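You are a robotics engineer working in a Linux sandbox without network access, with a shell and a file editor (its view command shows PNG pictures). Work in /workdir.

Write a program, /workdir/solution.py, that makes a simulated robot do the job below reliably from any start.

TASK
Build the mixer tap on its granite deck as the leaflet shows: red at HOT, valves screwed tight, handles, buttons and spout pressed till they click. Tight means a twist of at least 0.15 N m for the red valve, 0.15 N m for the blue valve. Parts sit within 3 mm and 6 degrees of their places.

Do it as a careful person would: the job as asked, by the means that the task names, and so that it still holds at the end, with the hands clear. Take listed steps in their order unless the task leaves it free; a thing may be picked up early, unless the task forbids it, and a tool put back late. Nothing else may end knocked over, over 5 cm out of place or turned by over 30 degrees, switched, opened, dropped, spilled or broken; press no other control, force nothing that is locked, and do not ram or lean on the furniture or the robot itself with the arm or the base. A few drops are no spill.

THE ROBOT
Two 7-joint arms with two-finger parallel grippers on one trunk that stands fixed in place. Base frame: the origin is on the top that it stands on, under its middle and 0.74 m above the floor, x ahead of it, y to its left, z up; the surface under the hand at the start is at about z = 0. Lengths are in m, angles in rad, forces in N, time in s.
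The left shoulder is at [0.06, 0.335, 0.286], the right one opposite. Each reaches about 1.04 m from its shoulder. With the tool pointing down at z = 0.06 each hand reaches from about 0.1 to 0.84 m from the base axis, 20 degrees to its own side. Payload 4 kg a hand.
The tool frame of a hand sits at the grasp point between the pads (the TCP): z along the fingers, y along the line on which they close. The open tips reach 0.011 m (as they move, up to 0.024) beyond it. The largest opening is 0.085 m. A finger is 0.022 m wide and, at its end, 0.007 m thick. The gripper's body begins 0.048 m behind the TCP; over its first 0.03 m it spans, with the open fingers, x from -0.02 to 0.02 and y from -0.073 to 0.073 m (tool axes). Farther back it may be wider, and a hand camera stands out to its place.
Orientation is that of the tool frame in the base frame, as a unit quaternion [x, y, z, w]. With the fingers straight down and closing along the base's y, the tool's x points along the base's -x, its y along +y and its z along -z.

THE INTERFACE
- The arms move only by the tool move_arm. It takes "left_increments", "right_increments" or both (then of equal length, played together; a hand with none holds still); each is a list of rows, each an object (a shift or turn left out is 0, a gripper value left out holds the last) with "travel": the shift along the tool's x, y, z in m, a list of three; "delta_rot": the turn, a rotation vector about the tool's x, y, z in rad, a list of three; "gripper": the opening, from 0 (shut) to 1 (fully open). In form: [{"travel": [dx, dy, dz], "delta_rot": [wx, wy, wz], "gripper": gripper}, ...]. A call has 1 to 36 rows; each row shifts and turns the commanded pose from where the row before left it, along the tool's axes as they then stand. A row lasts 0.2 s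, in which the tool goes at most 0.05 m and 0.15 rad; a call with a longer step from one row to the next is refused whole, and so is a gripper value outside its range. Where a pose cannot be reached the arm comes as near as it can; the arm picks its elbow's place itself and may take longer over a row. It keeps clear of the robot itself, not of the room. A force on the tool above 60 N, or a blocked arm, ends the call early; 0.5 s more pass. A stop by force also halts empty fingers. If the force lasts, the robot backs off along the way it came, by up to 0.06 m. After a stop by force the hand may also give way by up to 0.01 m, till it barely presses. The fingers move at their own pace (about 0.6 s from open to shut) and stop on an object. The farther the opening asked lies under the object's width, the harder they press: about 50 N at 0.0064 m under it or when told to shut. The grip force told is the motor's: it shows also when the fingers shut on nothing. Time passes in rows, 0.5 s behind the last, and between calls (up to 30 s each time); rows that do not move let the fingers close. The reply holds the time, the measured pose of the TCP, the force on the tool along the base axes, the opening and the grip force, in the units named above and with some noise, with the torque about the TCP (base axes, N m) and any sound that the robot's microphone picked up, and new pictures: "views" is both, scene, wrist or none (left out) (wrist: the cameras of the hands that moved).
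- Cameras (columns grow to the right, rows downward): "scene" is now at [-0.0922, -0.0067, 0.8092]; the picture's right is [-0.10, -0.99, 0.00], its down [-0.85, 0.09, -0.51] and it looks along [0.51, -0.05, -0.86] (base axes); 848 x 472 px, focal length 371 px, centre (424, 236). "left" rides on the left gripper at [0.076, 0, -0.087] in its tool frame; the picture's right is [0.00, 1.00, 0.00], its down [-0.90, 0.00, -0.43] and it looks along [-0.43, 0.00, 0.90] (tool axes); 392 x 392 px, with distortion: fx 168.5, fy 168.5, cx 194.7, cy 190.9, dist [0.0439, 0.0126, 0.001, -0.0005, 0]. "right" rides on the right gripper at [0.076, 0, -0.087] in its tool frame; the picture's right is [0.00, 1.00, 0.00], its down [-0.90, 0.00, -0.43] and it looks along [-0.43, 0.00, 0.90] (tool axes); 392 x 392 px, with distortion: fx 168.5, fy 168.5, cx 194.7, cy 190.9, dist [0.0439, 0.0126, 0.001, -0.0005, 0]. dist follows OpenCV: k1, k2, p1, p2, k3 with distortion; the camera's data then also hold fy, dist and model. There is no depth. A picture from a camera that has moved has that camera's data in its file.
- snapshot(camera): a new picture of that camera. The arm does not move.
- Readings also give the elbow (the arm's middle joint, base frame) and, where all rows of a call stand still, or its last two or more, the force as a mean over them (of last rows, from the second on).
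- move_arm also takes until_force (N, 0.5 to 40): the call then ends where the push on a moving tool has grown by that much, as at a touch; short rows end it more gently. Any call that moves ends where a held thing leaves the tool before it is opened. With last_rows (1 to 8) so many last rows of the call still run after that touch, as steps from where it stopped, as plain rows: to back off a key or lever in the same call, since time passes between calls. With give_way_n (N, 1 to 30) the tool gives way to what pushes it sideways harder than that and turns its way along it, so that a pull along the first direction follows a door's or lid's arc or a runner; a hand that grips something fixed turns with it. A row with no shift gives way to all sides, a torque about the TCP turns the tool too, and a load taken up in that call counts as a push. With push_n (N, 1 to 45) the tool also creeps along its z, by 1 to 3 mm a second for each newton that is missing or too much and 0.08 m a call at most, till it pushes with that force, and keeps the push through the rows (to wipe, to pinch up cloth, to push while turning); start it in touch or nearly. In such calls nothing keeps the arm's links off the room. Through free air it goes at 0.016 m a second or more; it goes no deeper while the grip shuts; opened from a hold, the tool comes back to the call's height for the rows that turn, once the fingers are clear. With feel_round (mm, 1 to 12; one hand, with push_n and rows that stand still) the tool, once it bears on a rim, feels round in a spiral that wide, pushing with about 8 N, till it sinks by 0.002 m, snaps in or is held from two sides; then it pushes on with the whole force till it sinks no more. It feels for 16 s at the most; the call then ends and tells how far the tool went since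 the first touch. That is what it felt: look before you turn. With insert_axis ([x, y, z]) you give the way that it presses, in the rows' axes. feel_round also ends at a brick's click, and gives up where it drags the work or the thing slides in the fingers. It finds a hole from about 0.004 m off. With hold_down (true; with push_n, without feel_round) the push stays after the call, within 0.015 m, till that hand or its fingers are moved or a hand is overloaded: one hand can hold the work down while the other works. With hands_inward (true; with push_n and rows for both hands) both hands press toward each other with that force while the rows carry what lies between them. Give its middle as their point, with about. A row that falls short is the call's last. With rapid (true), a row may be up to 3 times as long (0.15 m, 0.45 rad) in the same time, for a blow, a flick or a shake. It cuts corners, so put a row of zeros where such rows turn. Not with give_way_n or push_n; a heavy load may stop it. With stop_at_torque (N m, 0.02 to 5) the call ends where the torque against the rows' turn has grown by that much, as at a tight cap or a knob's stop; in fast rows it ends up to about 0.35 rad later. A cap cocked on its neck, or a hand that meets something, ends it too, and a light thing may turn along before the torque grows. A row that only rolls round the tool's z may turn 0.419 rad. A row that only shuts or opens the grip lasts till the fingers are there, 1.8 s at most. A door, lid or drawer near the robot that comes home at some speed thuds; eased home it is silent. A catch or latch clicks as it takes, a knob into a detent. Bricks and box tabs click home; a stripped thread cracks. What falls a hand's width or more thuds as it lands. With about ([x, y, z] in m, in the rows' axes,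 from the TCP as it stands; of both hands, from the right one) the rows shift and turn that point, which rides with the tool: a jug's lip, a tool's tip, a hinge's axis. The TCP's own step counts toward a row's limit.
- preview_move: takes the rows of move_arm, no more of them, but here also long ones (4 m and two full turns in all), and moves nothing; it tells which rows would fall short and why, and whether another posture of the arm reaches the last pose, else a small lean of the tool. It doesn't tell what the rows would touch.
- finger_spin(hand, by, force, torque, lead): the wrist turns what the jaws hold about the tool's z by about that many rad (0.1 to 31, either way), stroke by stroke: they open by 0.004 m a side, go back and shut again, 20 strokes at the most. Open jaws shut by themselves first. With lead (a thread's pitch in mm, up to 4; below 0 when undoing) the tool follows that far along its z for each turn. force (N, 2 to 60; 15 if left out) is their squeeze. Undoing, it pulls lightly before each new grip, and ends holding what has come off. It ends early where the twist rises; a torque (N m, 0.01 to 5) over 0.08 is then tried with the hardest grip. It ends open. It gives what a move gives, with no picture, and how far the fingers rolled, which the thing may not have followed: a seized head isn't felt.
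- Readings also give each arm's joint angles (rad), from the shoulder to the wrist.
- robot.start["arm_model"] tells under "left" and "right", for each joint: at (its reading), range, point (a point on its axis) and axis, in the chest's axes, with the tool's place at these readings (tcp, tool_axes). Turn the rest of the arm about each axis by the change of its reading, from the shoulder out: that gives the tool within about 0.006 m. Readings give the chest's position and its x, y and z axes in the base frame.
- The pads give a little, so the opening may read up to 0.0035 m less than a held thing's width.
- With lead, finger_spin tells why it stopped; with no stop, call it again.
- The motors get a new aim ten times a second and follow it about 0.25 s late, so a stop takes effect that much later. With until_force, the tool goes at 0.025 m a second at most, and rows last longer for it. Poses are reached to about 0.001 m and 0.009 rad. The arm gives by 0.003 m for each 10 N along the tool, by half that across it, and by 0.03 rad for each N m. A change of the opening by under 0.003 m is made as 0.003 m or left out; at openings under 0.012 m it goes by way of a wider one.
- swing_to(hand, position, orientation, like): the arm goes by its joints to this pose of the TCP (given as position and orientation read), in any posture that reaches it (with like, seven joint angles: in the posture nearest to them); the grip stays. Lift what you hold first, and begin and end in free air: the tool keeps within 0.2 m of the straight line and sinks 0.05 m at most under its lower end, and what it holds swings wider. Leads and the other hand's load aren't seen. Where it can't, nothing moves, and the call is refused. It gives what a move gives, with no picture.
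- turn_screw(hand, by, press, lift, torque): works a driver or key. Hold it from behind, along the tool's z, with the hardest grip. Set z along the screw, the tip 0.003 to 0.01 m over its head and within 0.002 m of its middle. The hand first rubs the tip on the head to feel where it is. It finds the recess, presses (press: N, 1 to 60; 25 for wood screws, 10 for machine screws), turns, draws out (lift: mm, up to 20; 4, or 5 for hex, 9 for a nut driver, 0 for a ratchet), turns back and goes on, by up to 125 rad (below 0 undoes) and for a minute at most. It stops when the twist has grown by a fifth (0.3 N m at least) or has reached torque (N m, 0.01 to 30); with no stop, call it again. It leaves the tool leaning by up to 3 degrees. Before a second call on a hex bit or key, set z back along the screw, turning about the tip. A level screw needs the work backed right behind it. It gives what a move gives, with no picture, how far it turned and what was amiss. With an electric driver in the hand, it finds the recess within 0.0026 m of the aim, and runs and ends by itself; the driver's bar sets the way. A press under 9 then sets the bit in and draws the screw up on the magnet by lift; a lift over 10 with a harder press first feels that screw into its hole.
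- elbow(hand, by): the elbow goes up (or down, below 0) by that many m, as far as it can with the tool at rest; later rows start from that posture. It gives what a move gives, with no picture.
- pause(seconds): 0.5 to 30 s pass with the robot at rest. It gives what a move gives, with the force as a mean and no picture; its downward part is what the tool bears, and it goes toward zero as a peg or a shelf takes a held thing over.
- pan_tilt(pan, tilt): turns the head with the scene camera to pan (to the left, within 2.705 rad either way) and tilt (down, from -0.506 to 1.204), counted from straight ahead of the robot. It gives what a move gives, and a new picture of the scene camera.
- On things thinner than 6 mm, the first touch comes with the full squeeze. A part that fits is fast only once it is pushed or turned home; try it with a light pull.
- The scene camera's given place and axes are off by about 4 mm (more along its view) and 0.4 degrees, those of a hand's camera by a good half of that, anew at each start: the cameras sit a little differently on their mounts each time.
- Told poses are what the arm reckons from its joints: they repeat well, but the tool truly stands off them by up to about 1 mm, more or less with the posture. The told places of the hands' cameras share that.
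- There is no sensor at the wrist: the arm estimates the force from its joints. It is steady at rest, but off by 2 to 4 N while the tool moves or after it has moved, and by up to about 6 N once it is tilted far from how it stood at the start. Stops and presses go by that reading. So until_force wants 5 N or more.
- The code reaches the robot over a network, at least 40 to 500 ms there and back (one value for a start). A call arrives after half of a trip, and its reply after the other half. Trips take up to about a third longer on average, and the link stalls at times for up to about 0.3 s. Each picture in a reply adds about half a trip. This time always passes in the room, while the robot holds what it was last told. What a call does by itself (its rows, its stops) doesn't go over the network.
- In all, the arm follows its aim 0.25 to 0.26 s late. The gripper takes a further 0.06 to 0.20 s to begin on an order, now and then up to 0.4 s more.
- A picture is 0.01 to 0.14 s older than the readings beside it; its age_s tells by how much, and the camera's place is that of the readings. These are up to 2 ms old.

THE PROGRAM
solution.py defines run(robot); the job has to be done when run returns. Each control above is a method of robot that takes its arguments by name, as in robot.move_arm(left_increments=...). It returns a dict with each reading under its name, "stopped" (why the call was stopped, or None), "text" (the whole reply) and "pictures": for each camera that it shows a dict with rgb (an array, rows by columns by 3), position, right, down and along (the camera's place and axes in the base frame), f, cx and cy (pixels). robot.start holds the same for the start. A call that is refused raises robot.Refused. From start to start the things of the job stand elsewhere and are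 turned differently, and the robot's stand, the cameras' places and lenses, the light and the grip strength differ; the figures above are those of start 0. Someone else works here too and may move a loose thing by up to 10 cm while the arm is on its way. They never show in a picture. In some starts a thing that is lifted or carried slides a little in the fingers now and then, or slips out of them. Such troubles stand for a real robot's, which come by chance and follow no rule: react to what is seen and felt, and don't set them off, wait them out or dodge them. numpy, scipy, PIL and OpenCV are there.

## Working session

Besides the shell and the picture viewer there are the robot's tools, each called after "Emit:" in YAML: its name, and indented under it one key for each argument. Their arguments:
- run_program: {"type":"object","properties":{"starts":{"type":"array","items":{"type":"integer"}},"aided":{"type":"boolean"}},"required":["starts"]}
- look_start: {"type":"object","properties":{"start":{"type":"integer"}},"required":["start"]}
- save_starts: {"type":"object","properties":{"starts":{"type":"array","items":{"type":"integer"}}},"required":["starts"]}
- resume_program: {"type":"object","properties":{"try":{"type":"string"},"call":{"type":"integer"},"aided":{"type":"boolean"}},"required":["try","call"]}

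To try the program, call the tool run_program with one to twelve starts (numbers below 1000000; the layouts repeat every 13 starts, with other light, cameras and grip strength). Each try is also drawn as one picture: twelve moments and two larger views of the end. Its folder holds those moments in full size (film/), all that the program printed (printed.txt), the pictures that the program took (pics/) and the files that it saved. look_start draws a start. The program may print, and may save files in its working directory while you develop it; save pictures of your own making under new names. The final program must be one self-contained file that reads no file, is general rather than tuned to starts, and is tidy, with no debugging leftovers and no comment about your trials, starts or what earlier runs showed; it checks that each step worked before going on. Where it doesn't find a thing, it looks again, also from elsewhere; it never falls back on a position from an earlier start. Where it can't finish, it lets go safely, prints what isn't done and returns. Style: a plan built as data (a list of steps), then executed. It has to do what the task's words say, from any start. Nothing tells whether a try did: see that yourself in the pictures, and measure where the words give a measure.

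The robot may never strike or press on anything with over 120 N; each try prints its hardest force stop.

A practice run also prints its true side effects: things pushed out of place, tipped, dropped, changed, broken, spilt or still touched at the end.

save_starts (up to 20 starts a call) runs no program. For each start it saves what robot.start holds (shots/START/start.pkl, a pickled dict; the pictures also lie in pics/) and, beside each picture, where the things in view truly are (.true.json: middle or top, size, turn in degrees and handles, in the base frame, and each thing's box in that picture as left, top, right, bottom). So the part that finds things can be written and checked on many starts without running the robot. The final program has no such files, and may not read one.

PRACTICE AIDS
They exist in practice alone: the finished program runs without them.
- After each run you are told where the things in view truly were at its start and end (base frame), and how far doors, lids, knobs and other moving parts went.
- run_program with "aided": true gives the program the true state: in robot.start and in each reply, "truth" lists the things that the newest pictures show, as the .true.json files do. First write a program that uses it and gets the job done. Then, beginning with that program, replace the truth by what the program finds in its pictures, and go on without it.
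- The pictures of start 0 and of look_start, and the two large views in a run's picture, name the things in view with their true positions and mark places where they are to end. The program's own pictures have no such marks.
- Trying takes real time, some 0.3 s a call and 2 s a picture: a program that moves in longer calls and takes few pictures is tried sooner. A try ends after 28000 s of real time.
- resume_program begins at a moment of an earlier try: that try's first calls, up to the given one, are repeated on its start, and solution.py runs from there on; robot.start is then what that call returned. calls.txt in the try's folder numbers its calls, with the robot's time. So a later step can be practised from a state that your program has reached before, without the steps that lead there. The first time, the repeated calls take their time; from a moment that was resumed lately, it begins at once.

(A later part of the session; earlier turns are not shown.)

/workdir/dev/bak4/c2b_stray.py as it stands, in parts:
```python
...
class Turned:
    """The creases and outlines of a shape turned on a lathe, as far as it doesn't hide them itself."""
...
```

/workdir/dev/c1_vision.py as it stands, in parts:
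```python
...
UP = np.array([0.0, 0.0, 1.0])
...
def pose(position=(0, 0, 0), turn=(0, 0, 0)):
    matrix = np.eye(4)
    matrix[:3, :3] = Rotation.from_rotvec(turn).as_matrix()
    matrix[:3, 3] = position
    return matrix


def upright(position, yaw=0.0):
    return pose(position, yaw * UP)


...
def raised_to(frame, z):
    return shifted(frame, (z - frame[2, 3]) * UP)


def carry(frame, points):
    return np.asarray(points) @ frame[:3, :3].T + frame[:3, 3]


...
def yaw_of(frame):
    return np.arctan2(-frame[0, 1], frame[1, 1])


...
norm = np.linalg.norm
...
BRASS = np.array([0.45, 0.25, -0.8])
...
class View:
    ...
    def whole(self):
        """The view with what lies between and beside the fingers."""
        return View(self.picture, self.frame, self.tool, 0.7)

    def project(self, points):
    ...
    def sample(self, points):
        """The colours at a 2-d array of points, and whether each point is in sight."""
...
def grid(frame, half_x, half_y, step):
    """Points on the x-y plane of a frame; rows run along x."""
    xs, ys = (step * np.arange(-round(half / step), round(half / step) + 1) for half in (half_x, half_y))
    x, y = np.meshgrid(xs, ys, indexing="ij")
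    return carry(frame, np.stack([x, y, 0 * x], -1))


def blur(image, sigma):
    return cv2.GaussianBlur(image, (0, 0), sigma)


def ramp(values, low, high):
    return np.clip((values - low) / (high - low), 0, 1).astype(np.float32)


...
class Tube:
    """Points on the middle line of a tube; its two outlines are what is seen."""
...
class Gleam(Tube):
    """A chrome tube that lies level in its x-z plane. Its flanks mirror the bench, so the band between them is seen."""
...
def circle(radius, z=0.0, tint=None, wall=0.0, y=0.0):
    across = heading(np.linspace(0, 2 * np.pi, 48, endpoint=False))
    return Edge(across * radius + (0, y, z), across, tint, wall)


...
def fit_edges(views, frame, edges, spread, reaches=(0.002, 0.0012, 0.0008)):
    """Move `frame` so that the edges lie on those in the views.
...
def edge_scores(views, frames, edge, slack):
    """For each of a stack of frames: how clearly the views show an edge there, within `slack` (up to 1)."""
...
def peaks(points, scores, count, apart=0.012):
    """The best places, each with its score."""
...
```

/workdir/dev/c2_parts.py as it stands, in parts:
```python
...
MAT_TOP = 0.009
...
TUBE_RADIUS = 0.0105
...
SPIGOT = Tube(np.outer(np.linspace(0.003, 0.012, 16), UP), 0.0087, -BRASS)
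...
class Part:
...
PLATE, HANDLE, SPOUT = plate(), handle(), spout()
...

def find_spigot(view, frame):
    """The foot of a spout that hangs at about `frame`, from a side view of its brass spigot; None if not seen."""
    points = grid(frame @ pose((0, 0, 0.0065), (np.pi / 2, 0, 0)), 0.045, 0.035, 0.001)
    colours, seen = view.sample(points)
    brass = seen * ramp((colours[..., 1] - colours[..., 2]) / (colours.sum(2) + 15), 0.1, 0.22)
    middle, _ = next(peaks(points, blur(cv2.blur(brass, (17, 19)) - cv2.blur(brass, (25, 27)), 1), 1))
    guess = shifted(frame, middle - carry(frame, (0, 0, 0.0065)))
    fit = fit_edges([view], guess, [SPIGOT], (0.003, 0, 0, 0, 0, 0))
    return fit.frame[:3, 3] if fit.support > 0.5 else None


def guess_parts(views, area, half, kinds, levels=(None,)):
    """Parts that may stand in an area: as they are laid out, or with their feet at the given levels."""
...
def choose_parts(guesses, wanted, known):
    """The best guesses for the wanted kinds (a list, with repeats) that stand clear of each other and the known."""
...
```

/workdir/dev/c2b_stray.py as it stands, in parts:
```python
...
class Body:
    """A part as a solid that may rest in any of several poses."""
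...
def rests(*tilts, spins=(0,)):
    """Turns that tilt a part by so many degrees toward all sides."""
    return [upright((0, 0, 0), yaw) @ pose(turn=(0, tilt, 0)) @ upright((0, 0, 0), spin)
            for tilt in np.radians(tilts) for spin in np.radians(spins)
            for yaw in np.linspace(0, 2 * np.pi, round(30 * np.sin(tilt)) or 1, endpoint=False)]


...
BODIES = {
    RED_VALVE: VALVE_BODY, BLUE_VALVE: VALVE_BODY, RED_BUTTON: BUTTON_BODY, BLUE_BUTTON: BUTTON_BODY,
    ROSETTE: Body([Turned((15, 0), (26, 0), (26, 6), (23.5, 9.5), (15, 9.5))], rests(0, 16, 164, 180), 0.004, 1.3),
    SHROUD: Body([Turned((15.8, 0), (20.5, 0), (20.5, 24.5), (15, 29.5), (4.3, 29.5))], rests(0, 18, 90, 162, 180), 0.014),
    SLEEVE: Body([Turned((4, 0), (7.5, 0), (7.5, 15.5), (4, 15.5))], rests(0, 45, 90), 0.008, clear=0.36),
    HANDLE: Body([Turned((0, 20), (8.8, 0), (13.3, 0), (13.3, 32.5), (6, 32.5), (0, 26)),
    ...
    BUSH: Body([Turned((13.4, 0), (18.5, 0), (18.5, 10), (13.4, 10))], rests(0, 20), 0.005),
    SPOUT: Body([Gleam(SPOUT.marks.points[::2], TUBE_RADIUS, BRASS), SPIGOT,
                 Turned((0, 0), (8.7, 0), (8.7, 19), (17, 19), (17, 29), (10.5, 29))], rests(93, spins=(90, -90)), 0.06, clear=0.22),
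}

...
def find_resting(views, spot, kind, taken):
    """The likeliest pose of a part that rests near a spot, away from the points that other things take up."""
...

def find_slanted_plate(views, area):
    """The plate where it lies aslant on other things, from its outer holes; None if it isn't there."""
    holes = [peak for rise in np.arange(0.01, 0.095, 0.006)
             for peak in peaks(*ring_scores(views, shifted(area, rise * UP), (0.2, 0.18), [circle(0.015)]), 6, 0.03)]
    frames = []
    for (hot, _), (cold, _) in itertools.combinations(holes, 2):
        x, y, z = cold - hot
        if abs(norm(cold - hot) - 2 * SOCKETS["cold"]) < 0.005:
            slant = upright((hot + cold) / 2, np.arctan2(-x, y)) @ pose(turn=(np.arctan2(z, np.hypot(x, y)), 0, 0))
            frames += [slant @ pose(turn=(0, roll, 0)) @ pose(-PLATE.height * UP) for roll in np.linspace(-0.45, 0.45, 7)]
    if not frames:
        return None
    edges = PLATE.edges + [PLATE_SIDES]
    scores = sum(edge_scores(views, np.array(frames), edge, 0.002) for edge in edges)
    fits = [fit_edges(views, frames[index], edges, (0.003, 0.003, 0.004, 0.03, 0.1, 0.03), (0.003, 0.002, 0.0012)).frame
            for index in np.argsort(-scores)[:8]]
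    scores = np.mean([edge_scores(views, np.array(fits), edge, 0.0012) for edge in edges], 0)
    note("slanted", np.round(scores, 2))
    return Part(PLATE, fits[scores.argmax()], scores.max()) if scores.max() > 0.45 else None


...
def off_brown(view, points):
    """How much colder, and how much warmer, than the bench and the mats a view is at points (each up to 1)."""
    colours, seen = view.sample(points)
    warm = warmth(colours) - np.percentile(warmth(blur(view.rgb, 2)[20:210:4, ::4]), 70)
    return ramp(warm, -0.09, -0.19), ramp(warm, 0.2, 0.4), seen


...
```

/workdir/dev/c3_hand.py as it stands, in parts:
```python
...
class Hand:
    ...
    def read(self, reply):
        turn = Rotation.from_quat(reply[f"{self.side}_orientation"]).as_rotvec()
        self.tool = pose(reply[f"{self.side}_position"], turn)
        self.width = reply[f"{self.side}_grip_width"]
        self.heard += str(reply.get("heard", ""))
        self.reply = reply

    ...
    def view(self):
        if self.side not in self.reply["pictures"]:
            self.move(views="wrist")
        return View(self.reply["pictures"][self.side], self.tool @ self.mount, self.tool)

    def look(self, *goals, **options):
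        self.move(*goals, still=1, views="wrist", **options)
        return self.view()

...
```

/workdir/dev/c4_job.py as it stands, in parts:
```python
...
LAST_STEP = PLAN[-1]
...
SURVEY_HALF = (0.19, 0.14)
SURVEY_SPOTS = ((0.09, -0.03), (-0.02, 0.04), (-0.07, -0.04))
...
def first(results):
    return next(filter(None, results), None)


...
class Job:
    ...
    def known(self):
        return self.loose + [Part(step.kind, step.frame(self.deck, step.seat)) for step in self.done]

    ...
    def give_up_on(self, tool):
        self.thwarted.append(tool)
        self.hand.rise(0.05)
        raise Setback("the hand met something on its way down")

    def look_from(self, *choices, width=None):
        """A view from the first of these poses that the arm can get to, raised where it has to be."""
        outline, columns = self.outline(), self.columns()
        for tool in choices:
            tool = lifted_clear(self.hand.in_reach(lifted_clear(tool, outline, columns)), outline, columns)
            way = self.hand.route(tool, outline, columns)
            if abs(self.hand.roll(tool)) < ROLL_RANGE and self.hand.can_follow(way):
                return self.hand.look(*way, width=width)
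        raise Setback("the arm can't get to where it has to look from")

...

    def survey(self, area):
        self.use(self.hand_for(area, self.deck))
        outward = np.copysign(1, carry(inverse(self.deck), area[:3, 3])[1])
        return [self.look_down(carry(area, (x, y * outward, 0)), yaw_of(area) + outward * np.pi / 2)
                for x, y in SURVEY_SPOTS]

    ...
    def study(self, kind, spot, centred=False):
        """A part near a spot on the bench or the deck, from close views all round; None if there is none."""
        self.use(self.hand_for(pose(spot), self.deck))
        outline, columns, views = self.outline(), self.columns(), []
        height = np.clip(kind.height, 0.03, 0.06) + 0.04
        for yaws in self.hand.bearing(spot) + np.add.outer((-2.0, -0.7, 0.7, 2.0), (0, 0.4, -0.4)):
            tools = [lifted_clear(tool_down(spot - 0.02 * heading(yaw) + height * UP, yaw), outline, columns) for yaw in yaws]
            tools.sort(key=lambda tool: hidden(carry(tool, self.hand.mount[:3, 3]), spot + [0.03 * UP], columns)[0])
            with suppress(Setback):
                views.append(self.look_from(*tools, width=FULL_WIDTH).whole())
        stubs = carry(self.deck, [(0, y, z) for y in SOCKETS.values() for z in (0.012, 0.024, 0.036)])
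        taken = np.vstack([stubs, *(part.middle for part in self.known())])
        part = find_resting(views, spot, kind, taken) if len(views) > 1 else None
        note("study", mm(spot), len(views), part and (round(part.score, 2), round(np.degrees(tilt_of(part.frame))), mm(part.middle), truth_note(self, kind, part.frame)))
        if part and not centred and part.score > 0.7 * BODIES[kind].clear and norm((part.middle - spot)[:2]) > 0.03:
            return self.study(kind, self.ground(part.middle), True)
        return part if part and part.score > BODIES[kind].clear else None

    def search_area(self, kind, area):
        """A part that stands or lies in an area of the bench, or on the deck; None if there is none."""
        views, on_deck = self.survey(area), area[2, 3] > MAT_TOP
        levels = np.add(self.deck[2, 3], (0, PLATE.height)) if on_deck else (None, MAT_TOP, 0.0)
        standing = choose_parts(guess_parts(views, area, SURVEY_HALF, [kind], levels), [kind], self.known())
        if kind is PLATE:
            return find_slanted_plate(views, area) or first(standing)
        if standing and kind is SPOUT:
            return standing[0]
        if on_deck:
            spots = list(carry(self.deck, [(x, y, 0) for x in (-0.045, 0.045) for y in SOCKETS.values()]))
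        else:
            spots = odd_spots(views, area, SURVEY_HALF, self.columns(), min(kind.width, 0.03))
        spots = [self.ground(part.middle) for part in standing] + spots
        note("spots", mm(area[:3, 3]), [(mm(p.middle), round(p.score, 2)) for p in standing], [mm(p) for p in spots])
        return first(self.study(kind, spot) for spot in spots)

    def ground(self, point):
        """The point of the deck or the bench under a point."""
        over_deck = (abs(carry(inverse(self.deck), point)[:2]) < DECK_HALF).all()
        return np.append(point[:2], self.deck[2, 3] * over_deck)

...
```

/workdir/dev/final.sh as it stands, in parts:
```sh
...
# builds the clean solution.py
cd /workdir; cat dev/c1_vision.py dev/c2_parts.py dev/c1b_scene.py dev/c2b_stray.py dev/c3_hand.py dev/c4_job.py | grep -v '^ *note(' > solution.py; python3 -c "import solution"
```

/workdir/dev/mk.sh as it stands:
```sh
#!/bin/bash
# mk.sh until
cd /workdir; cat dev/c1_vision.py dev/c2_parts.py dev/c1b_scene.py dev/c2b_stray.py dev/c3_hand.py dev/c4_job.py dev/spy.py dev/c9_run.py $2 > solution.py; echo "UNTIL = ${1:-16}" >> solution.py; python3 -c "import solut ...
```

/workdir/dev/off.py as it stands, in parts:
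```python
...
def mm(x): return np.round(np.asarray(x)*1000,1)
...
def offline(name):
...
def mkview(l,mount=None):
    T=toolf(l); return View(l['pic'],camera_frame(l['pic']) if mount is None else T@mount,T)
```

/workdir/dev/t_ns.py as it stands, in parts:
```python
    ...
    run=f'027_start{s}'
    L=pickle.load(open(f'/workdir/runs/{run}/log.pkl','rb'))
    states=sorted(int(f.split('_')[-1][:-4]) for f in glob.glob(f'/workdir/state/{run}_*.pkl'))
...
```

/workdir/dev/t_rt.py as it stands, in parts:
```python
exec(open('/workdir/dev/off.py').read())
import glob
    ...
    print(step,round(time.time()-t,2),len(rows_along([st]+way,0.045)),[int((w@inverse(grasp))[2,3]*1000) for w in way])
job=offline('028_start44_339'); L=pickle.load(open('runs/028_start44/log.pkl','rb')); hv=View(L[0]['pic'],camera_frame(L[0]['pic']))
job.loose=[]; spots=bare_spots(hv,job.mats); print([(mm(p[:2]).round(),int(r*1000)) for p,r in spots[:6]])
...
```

```bash
cd /workdir; cp -r dev /tmp/bak7 2>/dev/null; mkdir -p dev/bak7; cp dev/c[1-4]*.py dev/bak7/; cat > dev/t_fs.py <<'EOF'
exec(open('/workdir/dev/off.py').read())
def brassiness(colours):
    return ramp((colours[..., 1] - colours[..., 2]) / (colours.sum(-1) + 15), 0.1, 0.22)

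def brass_spots(views, area, half):
    layers = np.array([grid(raised_to(area, z), *half, 0.002) for z in np.arange(0.01, 0.14, 0.004)])
    scores = []
    for points in layers:
        brass = [seen * brassiness(colours) for colours, seen in (view.sample(points) for view in views)]
        brass = [np.maximum(blur(each, 1.5) - blur(each, 8), 0) for each in brass]
        scores.append(np.mean([one * other for one, other in itertools.combinations(brass, 2)], 0))
    return [(point, score) for point, score in peaks(layers, np.array(scores), 3, 0.04)]

LINE = SPOUT.marks.points
def tube_scores(views, frames, line, slack):
    return np.max([edge_scores(views, frames, Tube(line, r), slack) for r in (TUBE_RADIUS, 0.7 * TUBE_RADIUS)], 0)

def find_fallen_spout(views, spigot):
    turns = np.array([upright(spigot, yaw) @ pose(turn=(0, tilt, 0)) @ pose(-0.008 * UP)
                      for tilt in np.radians(np.arange(40, 141, 3)) for yaw in np.radians(np.arange(0, 360, 3))])
    stems = peaks(carry_all(turns, 0.1 * UP), tube_scores(views, turns, LINE[:16:2], 0.003), 8, 0.015)
    rated = []
    for top, s in stems:
        stem = turns[norm(carry_all(turns, 0.1 * UP) - top, axis=1).argmin()]
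        spun = np.array([stem @ upright((0, 0, 0), spin) for spin in np.radians(np.arange(0, 360, 3))])
        scores = tube_scores(views, spun, LINE[22::2], 0.003) * (carry_all(spun, LINE[-1])[:, 2] > 0)
        for _ in range(2):
            frame = spun[scores.argmax()]
            scores[norm(spun - frame, axis=(1, 2)) < 0.5] = -1
            for edges in (BODIES[SPOUT].edges, [SPOUT.marks] + BODIES[SPOUT].edges[1:]):
                if edges[0] is not SPOUT.marks and abs(frame[2, 1]) < 0.8:
                    continue
                f = fit_edges(views, frame, edges, (0.005,) * 3 + (0.08,) * 3, (0.004, 0.003, 0.002, 0.0012))
                sc = edge_scores(views, f.frame[None], edges[0], 0.001)[0]
                rated.append((sc, round(f.support, 2), round(s, 2), type(edges[0]).__name__, f.frame))
    rated.sort(key=lambda r: -r[0])
    for r in rated[:5]: print('  ', np.round(r[0], 2), r[1:4], mm(carry(r[4], SPOUT.middle)), r[4][2, :3], mm(carry(r[4], (0, 0, 0.06))))
    return rated[0][-1]

def carry_all(frames, point):
    return frames[:, :3, :3] @ point + frames[:, :3, 3]

job=offline('028_start44_339'); mount=job.hands[0].mount
ims=[]
for run,sets in (('028_start44',[(91,92,93)]),('029_start44',[(4,5,6),(11,12,13),(18,19,20),(25,26,27)])):
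    L=pickle.load(open(f'runs/{run}/log.pkl','rb'))
    for idx in sets:
        V=[mkview(L[i],mount).whole() for i in idx]
        t=time.time(); spots=brass_spots(V,pose((.38,.45,0)),(.2,.2)); print(run,idx,[(mm(p),round(float(s),3)) for p,s in spots],time.time()-t)
        t=time.time(); fr=find_fallen_spout(V,spots[0][0]); print(time.time()-t)
        row=[]
        for v in V:
            im=cv2.resize(np.uint8(v.rgb[...,::-1]),None,fx=1.3,fy=1.3)
            for x,y in v.project(carry(fr,np.vstack([LINE,[(0,0,0),(0,0,.02)]]))): cv2.circle(im,(int(x*1.3),int(y*1.3)),1,(0,0,255),-1)
            row.append(im[:400])
        ims.append(np.hstack(row))
cv2.imwrite('v/fs1.png',cv2.resize(np.vstack(ims),None,fx=.7,fy=.7,interpolation=cv2.INTER_AREA))
EOF
python3 dev/t_fs.py
```

```text
028_start44 (91, 92, 93) [(array([320., 560.,  22.]), 0.463), (array([328., 450.,  34.]), 0.032), (array([332., 546.,  58.]), 0.032)] 0.9559371471405029
   0.65 (np.float64(0.43), np.float64(0.87), 'Tube') [387.5 516.7  20.6] [ 0.23 -0.97 -0.09] [372.6 555.3  13.8]
   0.59 (np.float64(0.4), np.float64(0.87), 'Gleam') [387.2 515.2  18.7] [ 0.12 -0.99 -0.07] [373.2 554.6  15.6]
   0.58 (np.float64(0.4), np.float64(0.84), 'Gleam') [387.  515.   19.5] [ 0.14 -0.99 -0.06] [373.2 554.4  15.6]
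   0.55 (np.float64(0.38), np.float64(0.87), 'Gleam') [387.4 516.   19.9] [ 0.2  -0.98 -0.09] [372.9 555.   14.1]
   0.55 (np.float64(0.37), np.float64(0.84), 'Gleam') [387.5 516.5  20.4] [ 0.24 -0.96 -0.1 ] [372.7 555.1  13.4]
2.8066065311431885
029_start44 (4, 5, 6) [(array([372., 466., 118.]), 0.384), (array([402., 466.,  90.]), 0.058), (array([330., 450.,  30.]), 0.052)] 0.6468091011047363
   0.49 (np.float64(0.43), np.float64(0.6), 'Tube') [445.4 456.4  80.8] [-1.   -0.05 -0.06] [428.1 459.4 118.9]
   0.48 (np.float64(0.38), np.float64(0.61), 'Tube') [451.5 452.4 145.2] [ 0.96 -0.22 -0.17] [426.5 461.4 112.8]
   0.48 (np.float64(0.36), np.float64(0.48), 'Tube') [453.6 458.1 118.8] [ 0.84 -0.22 -0.49] [418.5 465.4  97. ]
   0.43 (np.float64(0.43), np.float64(0.74), 'Tube') [441.7 468.2  75.2] [-0.97  0.16 -0.15] [428.  462.3 114.4]
   0.37 (np.float64(0.3), np.float64(0.64), 'Tube') [452.8 461.9  99.8] [-0.95  0.22  0.23] [424.5 457.1 130.5]
2.2366490364074707
029_start44 (11, 12, 13) [(array([382., 508., 118.]), 0.485), (array([342., 486.,  30.]), 0.127), (array([384., 538.,  86.]), 0.113)] 0.6665041446685791
   0.57 (np.float64(0.53), np.float64(0.53), 'Tube') [450.6 518.6  77. ] [-0.99 -0.08 -0.1 ] [434.6 518.8 115.8]
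   0.52 (np.float64(0.52), np.float64(0.54), 'Tube') [451.4 513.8  77.6] [-0.97 -0.21 -0.1 ] [434.6 518.9 115.7]
   0.46 (np.float64(0.32), np.float64(0.4), 'Tube') [416.4 559.   71. ] [-0.59  0.68 -0.43] [424.8 531.4 101.5]
   0.42 (np.float64(0.46), np.float64(0.54), 'Tube') [448.3 526.1  76. ] [-0.99  0.11 -0.12] [434.4 519.3 115. ]
   0.37 (np.float64(0.31), np.float64(0.59), 'Tube') [431.2 555.8  74.2] [-0.62  0.71 -0.33] [430.4 525.9 103.6]
2.268803834915161
029_start44 (18, 19, 20) [(array([346., 544., 118.]), 0.356), (array([302., 522.,  18.]), 0.042), (array([322., 512.,  54.]), 0.011)] 0.60109543800354
   0.54 (np.float64(0.49), np.float64(0.68), 'Tube') [409.9 570.8  76. ] [-0.99 -0.12 -0.09] [393.5 568.5 114.6]
   0.45 (np.float64(0.45), np.float64(0.68), 'Tube') [404.8 581.5  76. ] [-0.98  0.19 -0.1 ] [393.2 568.6 114.3]
   0.43 (np.float64(0.46), np.float64(0.7), 'Tube') [406.2 587.7  82.1] [-0.92  0.4  -0.04] [394.8 567.4 116.9]
   0.4 (np.float64(0.4), np.float64(0.7), 'Tube') [414.3 570.9  81.6] [-1.   -0.07 -0.01] [395.4 566.5 118.8]
   0.38 (np.float64(0.32), np.float64(0.54), 'Tube') [402.2 569.7  65.7] [-0.96  0.06 -0.26] [394.2 564.4 106.5]
2.0387182235717773
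029_start44 (25, 26, 27) [(array([372., 624.,  26.]), 0.247), (array([378., 592.,  50.]), 0.082), (array([376., 548.,  78.]), 0.041)] 0.677462100982666
   0.44 (np.float64(0.17), np.float64(0.54), 'Tube') [445.5 661.4  29.5] [ 0.67 -0.73 -0.14] [410.7 669.    7.3]
   0.44 (np.float64(0.18), np.float64(0.56), 'Tube') [447.  658.1  30.3] [ 0.63 -0.76 -0.17] [410.7 664.3  10.3]
   0.35 (np.float64(0.18), np.float64(0.43), 'Tube') [445.8 611.1  60.5] [ 0.68 -0.73  0.13] [422.3 632.3  32.9]
   0.33 (np.float64(0.21), np.float64(0.48), 'Tube') [417.2 592.6  67.3] [0.15 0.72 0.67] [379.6 593.1  48.7]
   0.33 (np.float64(0.16), np.float64(0.51), 'Tube') [451.5 639.5  41.6] [ 0.57 -0.82  0.  ] [419.1 655.5  20.2]
2.5037341117858887
```

View /workdir/v/fs1.png

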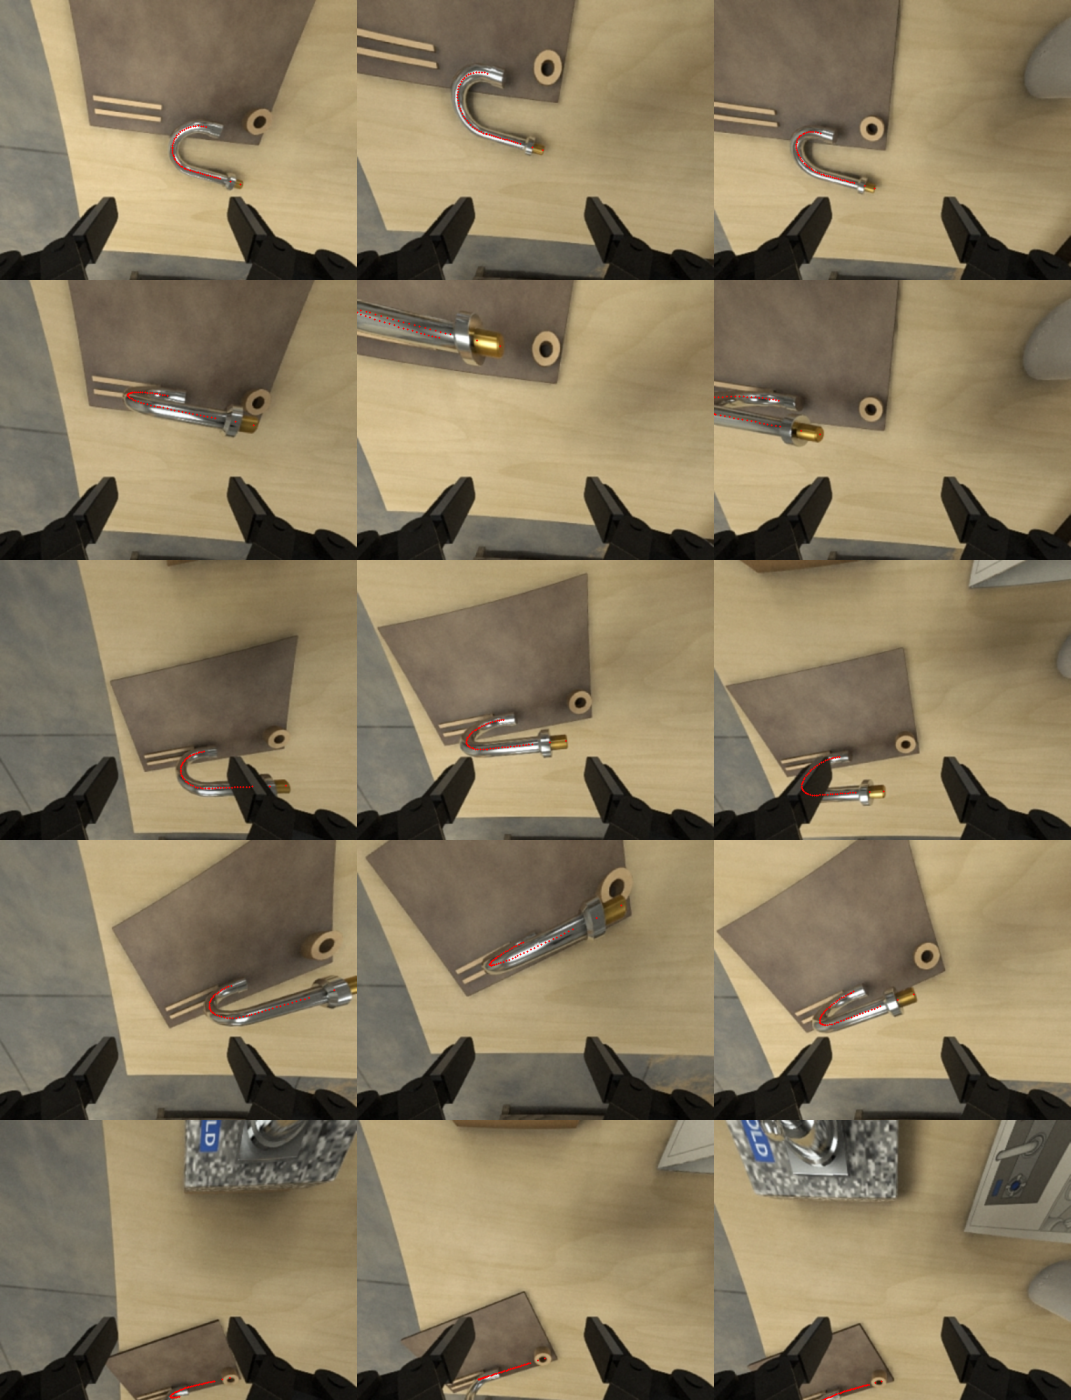

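```bash
cd /workdir; python3 - <<'EOF'
import re
def sub(f,a,b,n=1):
    s=open(f).read(); assert s.count(a)>=1,(f,a); assert n!=1 or s.count(a)==1,(f,a,s.count(a)); open(f,'w').write(s.replace(a,b))
f='dev/c2_parts.py'
sub(f,'''def find_spigot(view, frame):''','''def brassy(view, points):
    colours, seen = view.sample(points)
    return seen * ramp((colours[..., 1] - colours[..., 2]) / (colours.sum(2) + 15), 0.1, 0.22)


def find_spigot(view, frame):''')
sub(f,'''    colours, seen = view.sample(points)
    brass = seen * ramp((colours[..., 1] - colours[..., 2]) / (colours.sum(2) + 15), 0.1, 0.22)
    middle, _''','''    brass = brassy(view, points)
    middle, _''')
f='dev/c2b_stray.py'
sub(f,'''    SPOUT: Body([Gleam(SPOUT.marks.points[::2], TUBE_RADIUS, BRASS), SPIGOT,
                 Turned((0, 0), (8.7, 0), (8.7, 19), (17, 19), (17, 29), (10.5, 29))], rests(93, spins=(90, -90)), 0.06, clear=0.22),
''','''    SPOUT: Body([SPOUT.marks, SPIGOT, Turned((0, 0), (8.7, 0), (8.7, 19), (17, 19), (17, 29), (10.5, 29))], [], 0.06,
                clear=0.4),
''')
sub(f,'''def find_slanted_plate(views, area):''','''def brass_spots(views, area, half):
    """Places over an area at which the views agree on a piece of brass like the spout's spigot."""
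    layers = np.array([grid(raised_to(area, z), *half, 0.002) for z in np.arange(0.01, 0.2, 0.004)])
    scores = []
    for points in layers:
        blobs = [np.maximum(blur(brass, 1.5) - blur(brass, 8), 0) for brass in (brassy(view, points) for view in views)]
        scores.append(np.mean([one * other for one, other in itertools.combinations(blobs, 2)], 0))
    return [point for point, score in peaks(layers, np.array(scores), 2, 0.08) if score > 0.1]


def best_tubes(views, frames, line, count):
    """Those of the frames, well apart, at which the views show a chrome tube along a line."""
    scores = np.max([edge_scores(views, frames, Tube(line, share * TUBE_RADIUS), 0.003) for share in (0.7, 1)], 0)
    ends = frames[:, :3] @ np.append(line[-1], 1)
    scores[ends[:, 2] < 0] = -1
    return [frames[norm(ends - end, axis=1).argmin()] for end, _ in peaks(ends, scores, count, 0.02)]


def find_fallen_spout(views, spot):
    """The spout however it rests near a spot: its stem is tried all round its spigot, and its arch round the stem."""
    line, turns, parts = SPOUT.marks.points, np.radians(np.arange(0, 360, 3)), []
    for spigot in brass_spots(views, pose(spot), (0.13, 0.13)):
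        stems = np.array([upright(spigot, yaw) @ pose(turn=(0, tilt, 0)) @ pose(-0.008 * UP)
                          for tilt in turns[8:53] for yaw in turns])
        for stem in best_tubes(views, stems, line[:16:2], 6):
            spun = np.array([stem @ upright((0, 0, 0), turn) for turn in turns])
            for frame in best_tubes(views, spun, line[22::2], 2):
                tube = Gleam(line, TUBE_RADIUS, BRASS) if abs(frame[2, 1]) > 0.9 else SPOUT.marks
                for _ in range(3):
                    frame = fit_edges(views, frame, [tube] + BODIES[SPOUT].edges[1:], (0.005,) * 3 + (0.08,) * 3,
                                      (0.004, 0.002, 0.0012)).frame
                parts.append(Part(SPOUT, frame, edge_scores(views, frame[None], tube, 0.001)[0]))
    return max(parts, key=lambda part: part.score, default=None)


def find_slanted_plate(views, area):''')
f='dev/c4_job.py'
sub(f,'''                return self.hand.look(*way, width=width)
        raise''','''                view = self.hand.look(*way, width=width)
                if self.hand.reply["stopped"]:
                    self.give_up_on(tool)
                return view
        raise''')
sub(f,'''        height = np.clip(kind.height, 0.03, 0.06) + 0.04
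''','''        height = 0.21 if kind is SPOUT else max(kind.height, 0.03) + 0.04
''')
sub(f,'''        part = find_resting(views, spot, kind, taken) if len(views) > 1 else None
''','''        if len(views) < 2:
            return None
        part = find_fallen_spout(views, spot) if kind is SPOUT else find_resting(views, spot, kind, taken)
''')
sub(f,'''    def survey(self, area):''','''    def survey(self, area, z=0.2):''')
sub(f,'''yaw_of(area) + outward * np.pi / 2)
                for x, y in SURVEY_SPOTS]''','''yaw_of(area) + outward * np.pi / 2, z)
                for x, y in SURVEY_SPOTS]''')
sub(f,'''        views, on_deck = self.survey(area), area[2, 3] > MAT_TOP
        levels = np.add(self.deck[2, 3], (0, PLATE.height)) if on_deck else (None, MAT_TOP, 0.0)
        standing = choose_parts(guess_parts(views, area, SURVEY_HALF, [kind], levels), [kind], self.known())
        if kind is PLATE:
            return find_slanted_plate(views, area) or first(standing)
        if standing and kind is SPOUT:
            return standing[0]
        if on_deck:
''','''        on_deck = area[2, 3] > MAT_TOP
        if kind is SPOUT:
            views = self.survey(area, 0.22 + area[2, 3])
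            levels = [self.deck[2, 3] + LAST_STEP.seat + LAST_STEP.proud if on_deck else None]
            standing = first(choose_parts(guess_parts(views, area, SURVEY_HALF, [kind], levels), [kind], []))
            fallen = (self.study(kind, self.ground(spot)) for spot in brass_spots(views, area, np.add(SURVEY_HALF, 0.03)))
            return standing or first(fallen)
        views = self.survey(area)
        levels = np.add(self.deck[2, 3], (0, PLATE.height)) if on_deck else (None, MAT_TOP, 0.0)
        standing = choose_parts(guess_parts(views, area, SURVEY_HALF, [kind], levels), [kind], self.known())
        if kind is PLATE:
            return find_slanted_plate(views, area) or first(standing)
        if on_deck:
''')
EOF
cat > dev/t_fs2.py <<'EOF'
exec(open('/workdir/dev/off.py').read())
job=offline('028_start44_339'); mount=job.hands[0].mount
for run,sets in (('028_start44',[(91,92,93),(94,95,96,97),(87,88,89)]),('029_start44',[(4,5,6),(11,12,13),(18,19,20),(25,26,27)])):
    L=pickle.load(open(f'runs/{run}/log.pkl','rb'))
    for idx in sets:
        V=[mkview(L[i],mount).whole() for i in idx]
        t=time.time(); p=find_fallen_spout(V,np.array([.38,.5,0])); print(run,idx,round(time.time()-t,1),p and (round(p.score,2),mm(p.middle),p.frame[2,:3],mm(carry(p.frame,(0,0,.06)))))
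        if len(idx)==3: print('    standing',[round(g.score,2) for g in sorted(guess_parts(V,pose((.38,.5,0)),SURVEY_HALF,[SPOUT]),key=lambda g:-g.score)[:1]])
EOF
python3 dev/t_fs2.py
```

```text
028_start44 (91, 92, 93) 3.6 (np.float64(0.56), array([387.3, 516.1,  20. ]), array([ 0.21, -0.97, -0.09]), array([372.8, 555. ,  14.1]))
    standing [np.float64(0.3)]
028_start44 (94, 95, 96, 97) 4.3 (np.float64(0.57), array([387.2, 516. ,  20.2]), array([ 0.19, -0.98, -0.08]), array([373. , 555.1,  14.5]))
028_start44 (87, 88, 89) 0.3 None
    standing [np.float64(0.67)]
029_start44 (4, 5, 6) 3.7 (np.float64(0.54), array([441.6, 466.9,  75. ]), array([-0.98,  0.15, -0.16]), array([428. , 461.6, 114.3]))
    standing [np.float64(0.31)]
029_start44 (11, 12, 13) 6.3 (np.float64(0.57), array([450.6, 518.6,  77. ]), array([-0.99, -0.08, -0.1 ]), array([434.6, 518.8, 115.8]))
    standing [np.float64(0.3)]
029_start44 (18, 19, 20) 3.8 (np.float64(0.55), array([410.4, 571.8,  77.2]), array([-0.99, -0.07, -0.07]), array([393.9, 567.9, 115.6]))
    standing [np.float64(0.27)]
029_start44 (25, 26, 27) 3.5 (np.float64(0.39), array([440.9, 665.8,  25. ]), array([ 0.68, -0.73, -0.11]), array([407.4, 676.2,   2. ]))
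    standing [np.float64(0.37)]
```

```bash
cd /workdir; dev/mk.sh; cat dev/rec.sh dev/tr.sh
```

```text
#!/bin/bash
# rec.sh run-prefix [width] [max lines per start]
for f in runs/$1*/trace.txt; do echo "#### $f $(grep -c snap $f) snaps"; awk '/^=====/{d=0; h=$2 $3} /^dropped|held thing left/{d=1; printf "\n%s:", h} /^(SETBACK|.*Error)/{d=1; s=$0; sub(/SETBACK /,"",s); if (s!~/slipped out/) printf " !%s", substr(s,1,32); next} d&&/^study/{n=split($0,a,/[(,]/); gsub(/np.float(64|32)/,""); match($0,/\(\(?-?[0-9.]+\)?, [0-9]+/); printf " s%s", substr($0,RSTART,RLENGTH); if (match($0,/TRUE \[[^]]*\] yaw -?[0-9]+ tilt [0-9]+/)) printf "%s", substr($0,RSTART+4,RLENGTH-4)} d&&/^spots/{printf " A"} d&&/^plan/{printf " P(%s c%s l%s,%s t%s)", substr($2,1,1),$4,$6,$7,$10} /limit at 60/{printf " 60N!"} END{print ""}' $f | sed -e 's/  */ /g; s/\[ /[/g; s/\.[0-9]\?\([] ]\)/\1/g; s/ yaw -\?[0-9]* tilt /t/g; s/s((\?0\(\.[0-9]*\))\?, /s\1@/g' | cut -c1-${2:-420} | head -${3:-30}; done
#!/bin/bash
# tr.sh run from-regex [lines] [width]
sed -n "/$2/,\$p" runs/$1/trace.txt | sed -e 's/  */ /g; s/ J7 [-0-9.]*//; s/ T \[[^]]*\]//; s/ tilt \[[^]]*\]//; s/array//g; s/np.float64//g; s/np.float32//g; s/until_force/uf/' | grep -v "SAVED\|stopped in row.*FORCE$" | cut -c1-${4:-150} | head -${3:-40}
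```

Emit:
resume_program:
  try: "028_start44"
  call: 339
  aided: true

```text
start 44: the program ran to its end; ended at 844 s after 28 calls; force stops 0; side effects: none; picture: runs/030_start44/film.png
truly, at the start (base frame, m): granite tap deck middle [0.475, 0.1, 0.062], turned 97.0 degrees; cover plate middle [0.478, -0.293, 0.022], turned -174.0 degrees; flat rosette middle [0.576, -0.151, 0.014], turned 96.0 degrees; bell shroud middle [0.565, 0.317, 0.024], turned 90.0 degrees; spline sleeve middle [0.565, 0.385, 0.017], turned 90.0 degrees; flat rosette middle [0.501, -0.159, 0.014], turned 96.0 degrees; bell shroud middle [0.495, 0.317, 0.024], turned 90.0 degrees; spline sleeve middle [0.505, 0.385, 0.017], turned 90.0 degrees; tall spout collar middle [0.421, -0.179, 0.024], turned 96.0 degrees; spout bush middle [0.355, -0.221, 0.014], turned 96.0 degrees; red valve middle [0.511, -0.224, 0.04], turned 96.0 degrees; cross handle middle [0.42, 0.325, 0.026], turned 90.0 degrees; red button middle [0.505, 0.45, 0.018], turned 90.0 degrees; blue valve middle [0.581, -0.217, 0.04], turned 96.0 degrees; cross handle middle [0.34, 0.325, 0.026], turned 90.0 degrees; blue button middle [0.562, 0.45, 0.018], turned 90.0 degrees
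truly, at the end (base frame, m): granite tap deck middle [0.475, 0.1, 0.062], turned 97.0 degrees; cover plate middle [0.475, 0.1, 0.078], turned -83.0 degrees; flat rosette middle [0.486, 0.011, 0.088], turned -167.0 degrees; bell shroud middle [0.486, 0.011, 0.108], turned 7.0 degrees; flat rosette middle [0.465, 0.189, 0.088], turned 157.0 degrees; bell shroud middle [0.464, 0.19, 0.108], turned 31.0 degrees; tall spout collar middle [0.476, 0.101, 0.098], turned 67.0 degrees; spout bush middle [0.476, 0.101, 0.118], turned 67.0 degrees; cross handle middle [0.486, 0.011, 0.14], turned 97.0 degrees; red button middle [0.486, 0.011, 0.159], turned -24.0 degrees; cross handle middle [0.464, 0.189, 0.14], turned 97.0 degrees; blue button middle [0.464, 0.189, 0.159], turned 7.0 degrees; swan neck spout middle [0.517, 0.105, 0.184], turned 97.0 degrees; handle board middle [0.45, 0.386, 0.016], turned 90.0 degrees
resumed /workdir/state/029_start44_339.npy 0.0
```

```bash
cd /workdir; dev/tr.sh 030_start44 "===== spout" 60 170; tail -3 runs/030_start44/calls.txt | cut -c1-200
```

```text
===== spout (middle)
plan left cost 0.45 lean -0.05 0.0 to tilt 0 [476.6 99.8 103.7] room 76.8
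342 783.2 L 12 [85.0] [371.8 452.5 189.6] yaw 89.6 F [2.2, -0.3, 0.7] w 0.0849 0.0 pic0 
344 789.4 L 25 [85.0] [371.7 439.5 189.4] yaw -90.3 F [0.4, 0.6, 0.0] w 0.0849 0.0 pic1 
A [-0.3 -0.1 0.4] r[-0.7 1.4 -2.2] 0.67
345 793.0 L 13 [37.0] [332.3 445.8 206.3] yaw 179.4 F [0.2, 1.5, -0.5] w 0.0373 0.0 pic2 
B [ 0.7 1.1 -0.6] r[ 0.6 0.1 -0.3] 0.56 AB [-0.2 -0.4 -0.2] r[-1.1 1.2 11.1] 0.48
truth TRUE [-0.5 -0.5 1.5] yaw 0 tilt 3
346 796.7 L 14 {'uf': 10} [331.5 445.3 136.1] yaw -179.9 F [0.5, 0.6, 2.4] w 0.0373 0.0 
347 797.7 L 1 [331.5 445.4 132.9] yaw -179.9 F [0.0, -0.6, 2.3] w 0.0373 0.1 
348 799.1 L 1 [0.0] [331.1 445.3 132.8] yaw 180.0 F [-0.4, -0.5, 2.3] w 0.0207 35.6 
349 800.2 L 2 [331.2 445.7 163.2] yaw 180.0 F [-0.8, -2.0, -2.3] w 0.0207 36.0 
350 805.1 L 20 [476.7 100.8 253.6] yaw -173.3 F [0.2, -0.3, -1.1] w 0.0207 35.6 pic3 
deck [-0.5 -0.5 0.3] r[ 0. 0. -0.7]
351 807.1 L 4 [475.8 99.8 353.7] yaw -173.3 F [-0.1, 1.0, -1.9] w 0.0207 35.4 
353 811.3 R 16 [85.0] [545.2 -10.3 186.1] yaw -57.2 F [4.1, -0.6, -0.4] w 0.0849 0.0 pic4 
354 813.0 R 3 [571. -51.1 303.5] yaw -57.5 F [4.1, -0.7, 0.1] w 0.0849 0.1 
355 814.1 R 2 [570.4 -50.4 379.5] yaw -57.5 F [4.1, -1.0, -1.9] w 0.0849 0.1 
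356 817.5 R swing_to [ 419.8 -540.4 399.4] yaw -118.5 F [0.2, 1.0, -1.4] w 0.0849 0.1 
watch 1.25 0.45 [-1. 1.1 0.1] r[ 0. -0. 5.9] [1.6 0. 0. ] TRUE [0.3 0.3 1.5] yaw 0 tilt 0
357 821.0 L 12 [476.5 100. 254. ] yaw -173.3 F [0.7, -0.9, -0.4] w 0.0207 35.8 pic5 
deck [ 0.1 -0. 0.2] r[ 0. -0. -0.1]
358 822.6 L 2 [475.8 99.1 244.7] yaw -173.3 F [0.3, 0.4, -0.4] w 0.0207 35.6 
359 823.5 L 1 [475.9 99.1 245.2] yaw -173.3 F [0.3, 0.4, -0.5] w 0.0207 35.2 
360 825.8 L 7 {'uf': 6} [476.7 99.2 225.4] yaw -173.4 F [1.2, -0.3, 0.7] w 0.0207 35.8 
foot 32.0
361 828.7 L 12 {'uf': 26} [476.3 99.7 223. ] yaw -173.3 F [-4.3, 1.2, -1.9] w 0.0207 35.7 
proud -1.4
362 830.5 L 1 [37.0] [476.3 99.7 223.1] yaw -173.3 F [0.1, 0.0, 0.4] w 0.0373 0.0 
363 831.5 L 1 [476.3 99.7 223. ] yaw -173.3 F [0.1, 0.0, 0.4] w 0.0373 0.1 
364 832.9 L 1 [85.0] [476.3 99.6 222.9] yaw -173.3 F [0.1, 0.0, 0.4] w 0.0851 0.1 
365 835.0 L 7 [477.4 98.8 308.6] yaw -173.3 F [0.8, 1.3, -0.4] w 0.0851 0.1 pic6 
deck [ 0.1 -0.1 -0.1] r[0. 0. 0.1]
seen 0.41
366 836.6 L 2 [477.4 98.8 381.2] yaw -173.3 F [0.8, -0.7, -1.1] w 0.0851 0.1 
367 844.2 L swing_to [419.6 540.3 399.9] yaw 118.8 F [-1.2, -0.8, -0.2] w 0.0851 0.0 
365 835.0 s move_arm
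366 836.6 s move_arm
367 844.2 s swing_to
```

```bash
cd /workdir; cat > /tmp/x7b.py <<'EOF'
CHANCE = dict.fromkeys(CHANCE, 0) | {'plate': 0.6, 'spout': 1.0}
EOF
cat dev/x7.py /tmp/x7b.py > dev/x7s.py; dev/mk.sh 16 dev/x7s.py
```

```text
(no output)
```

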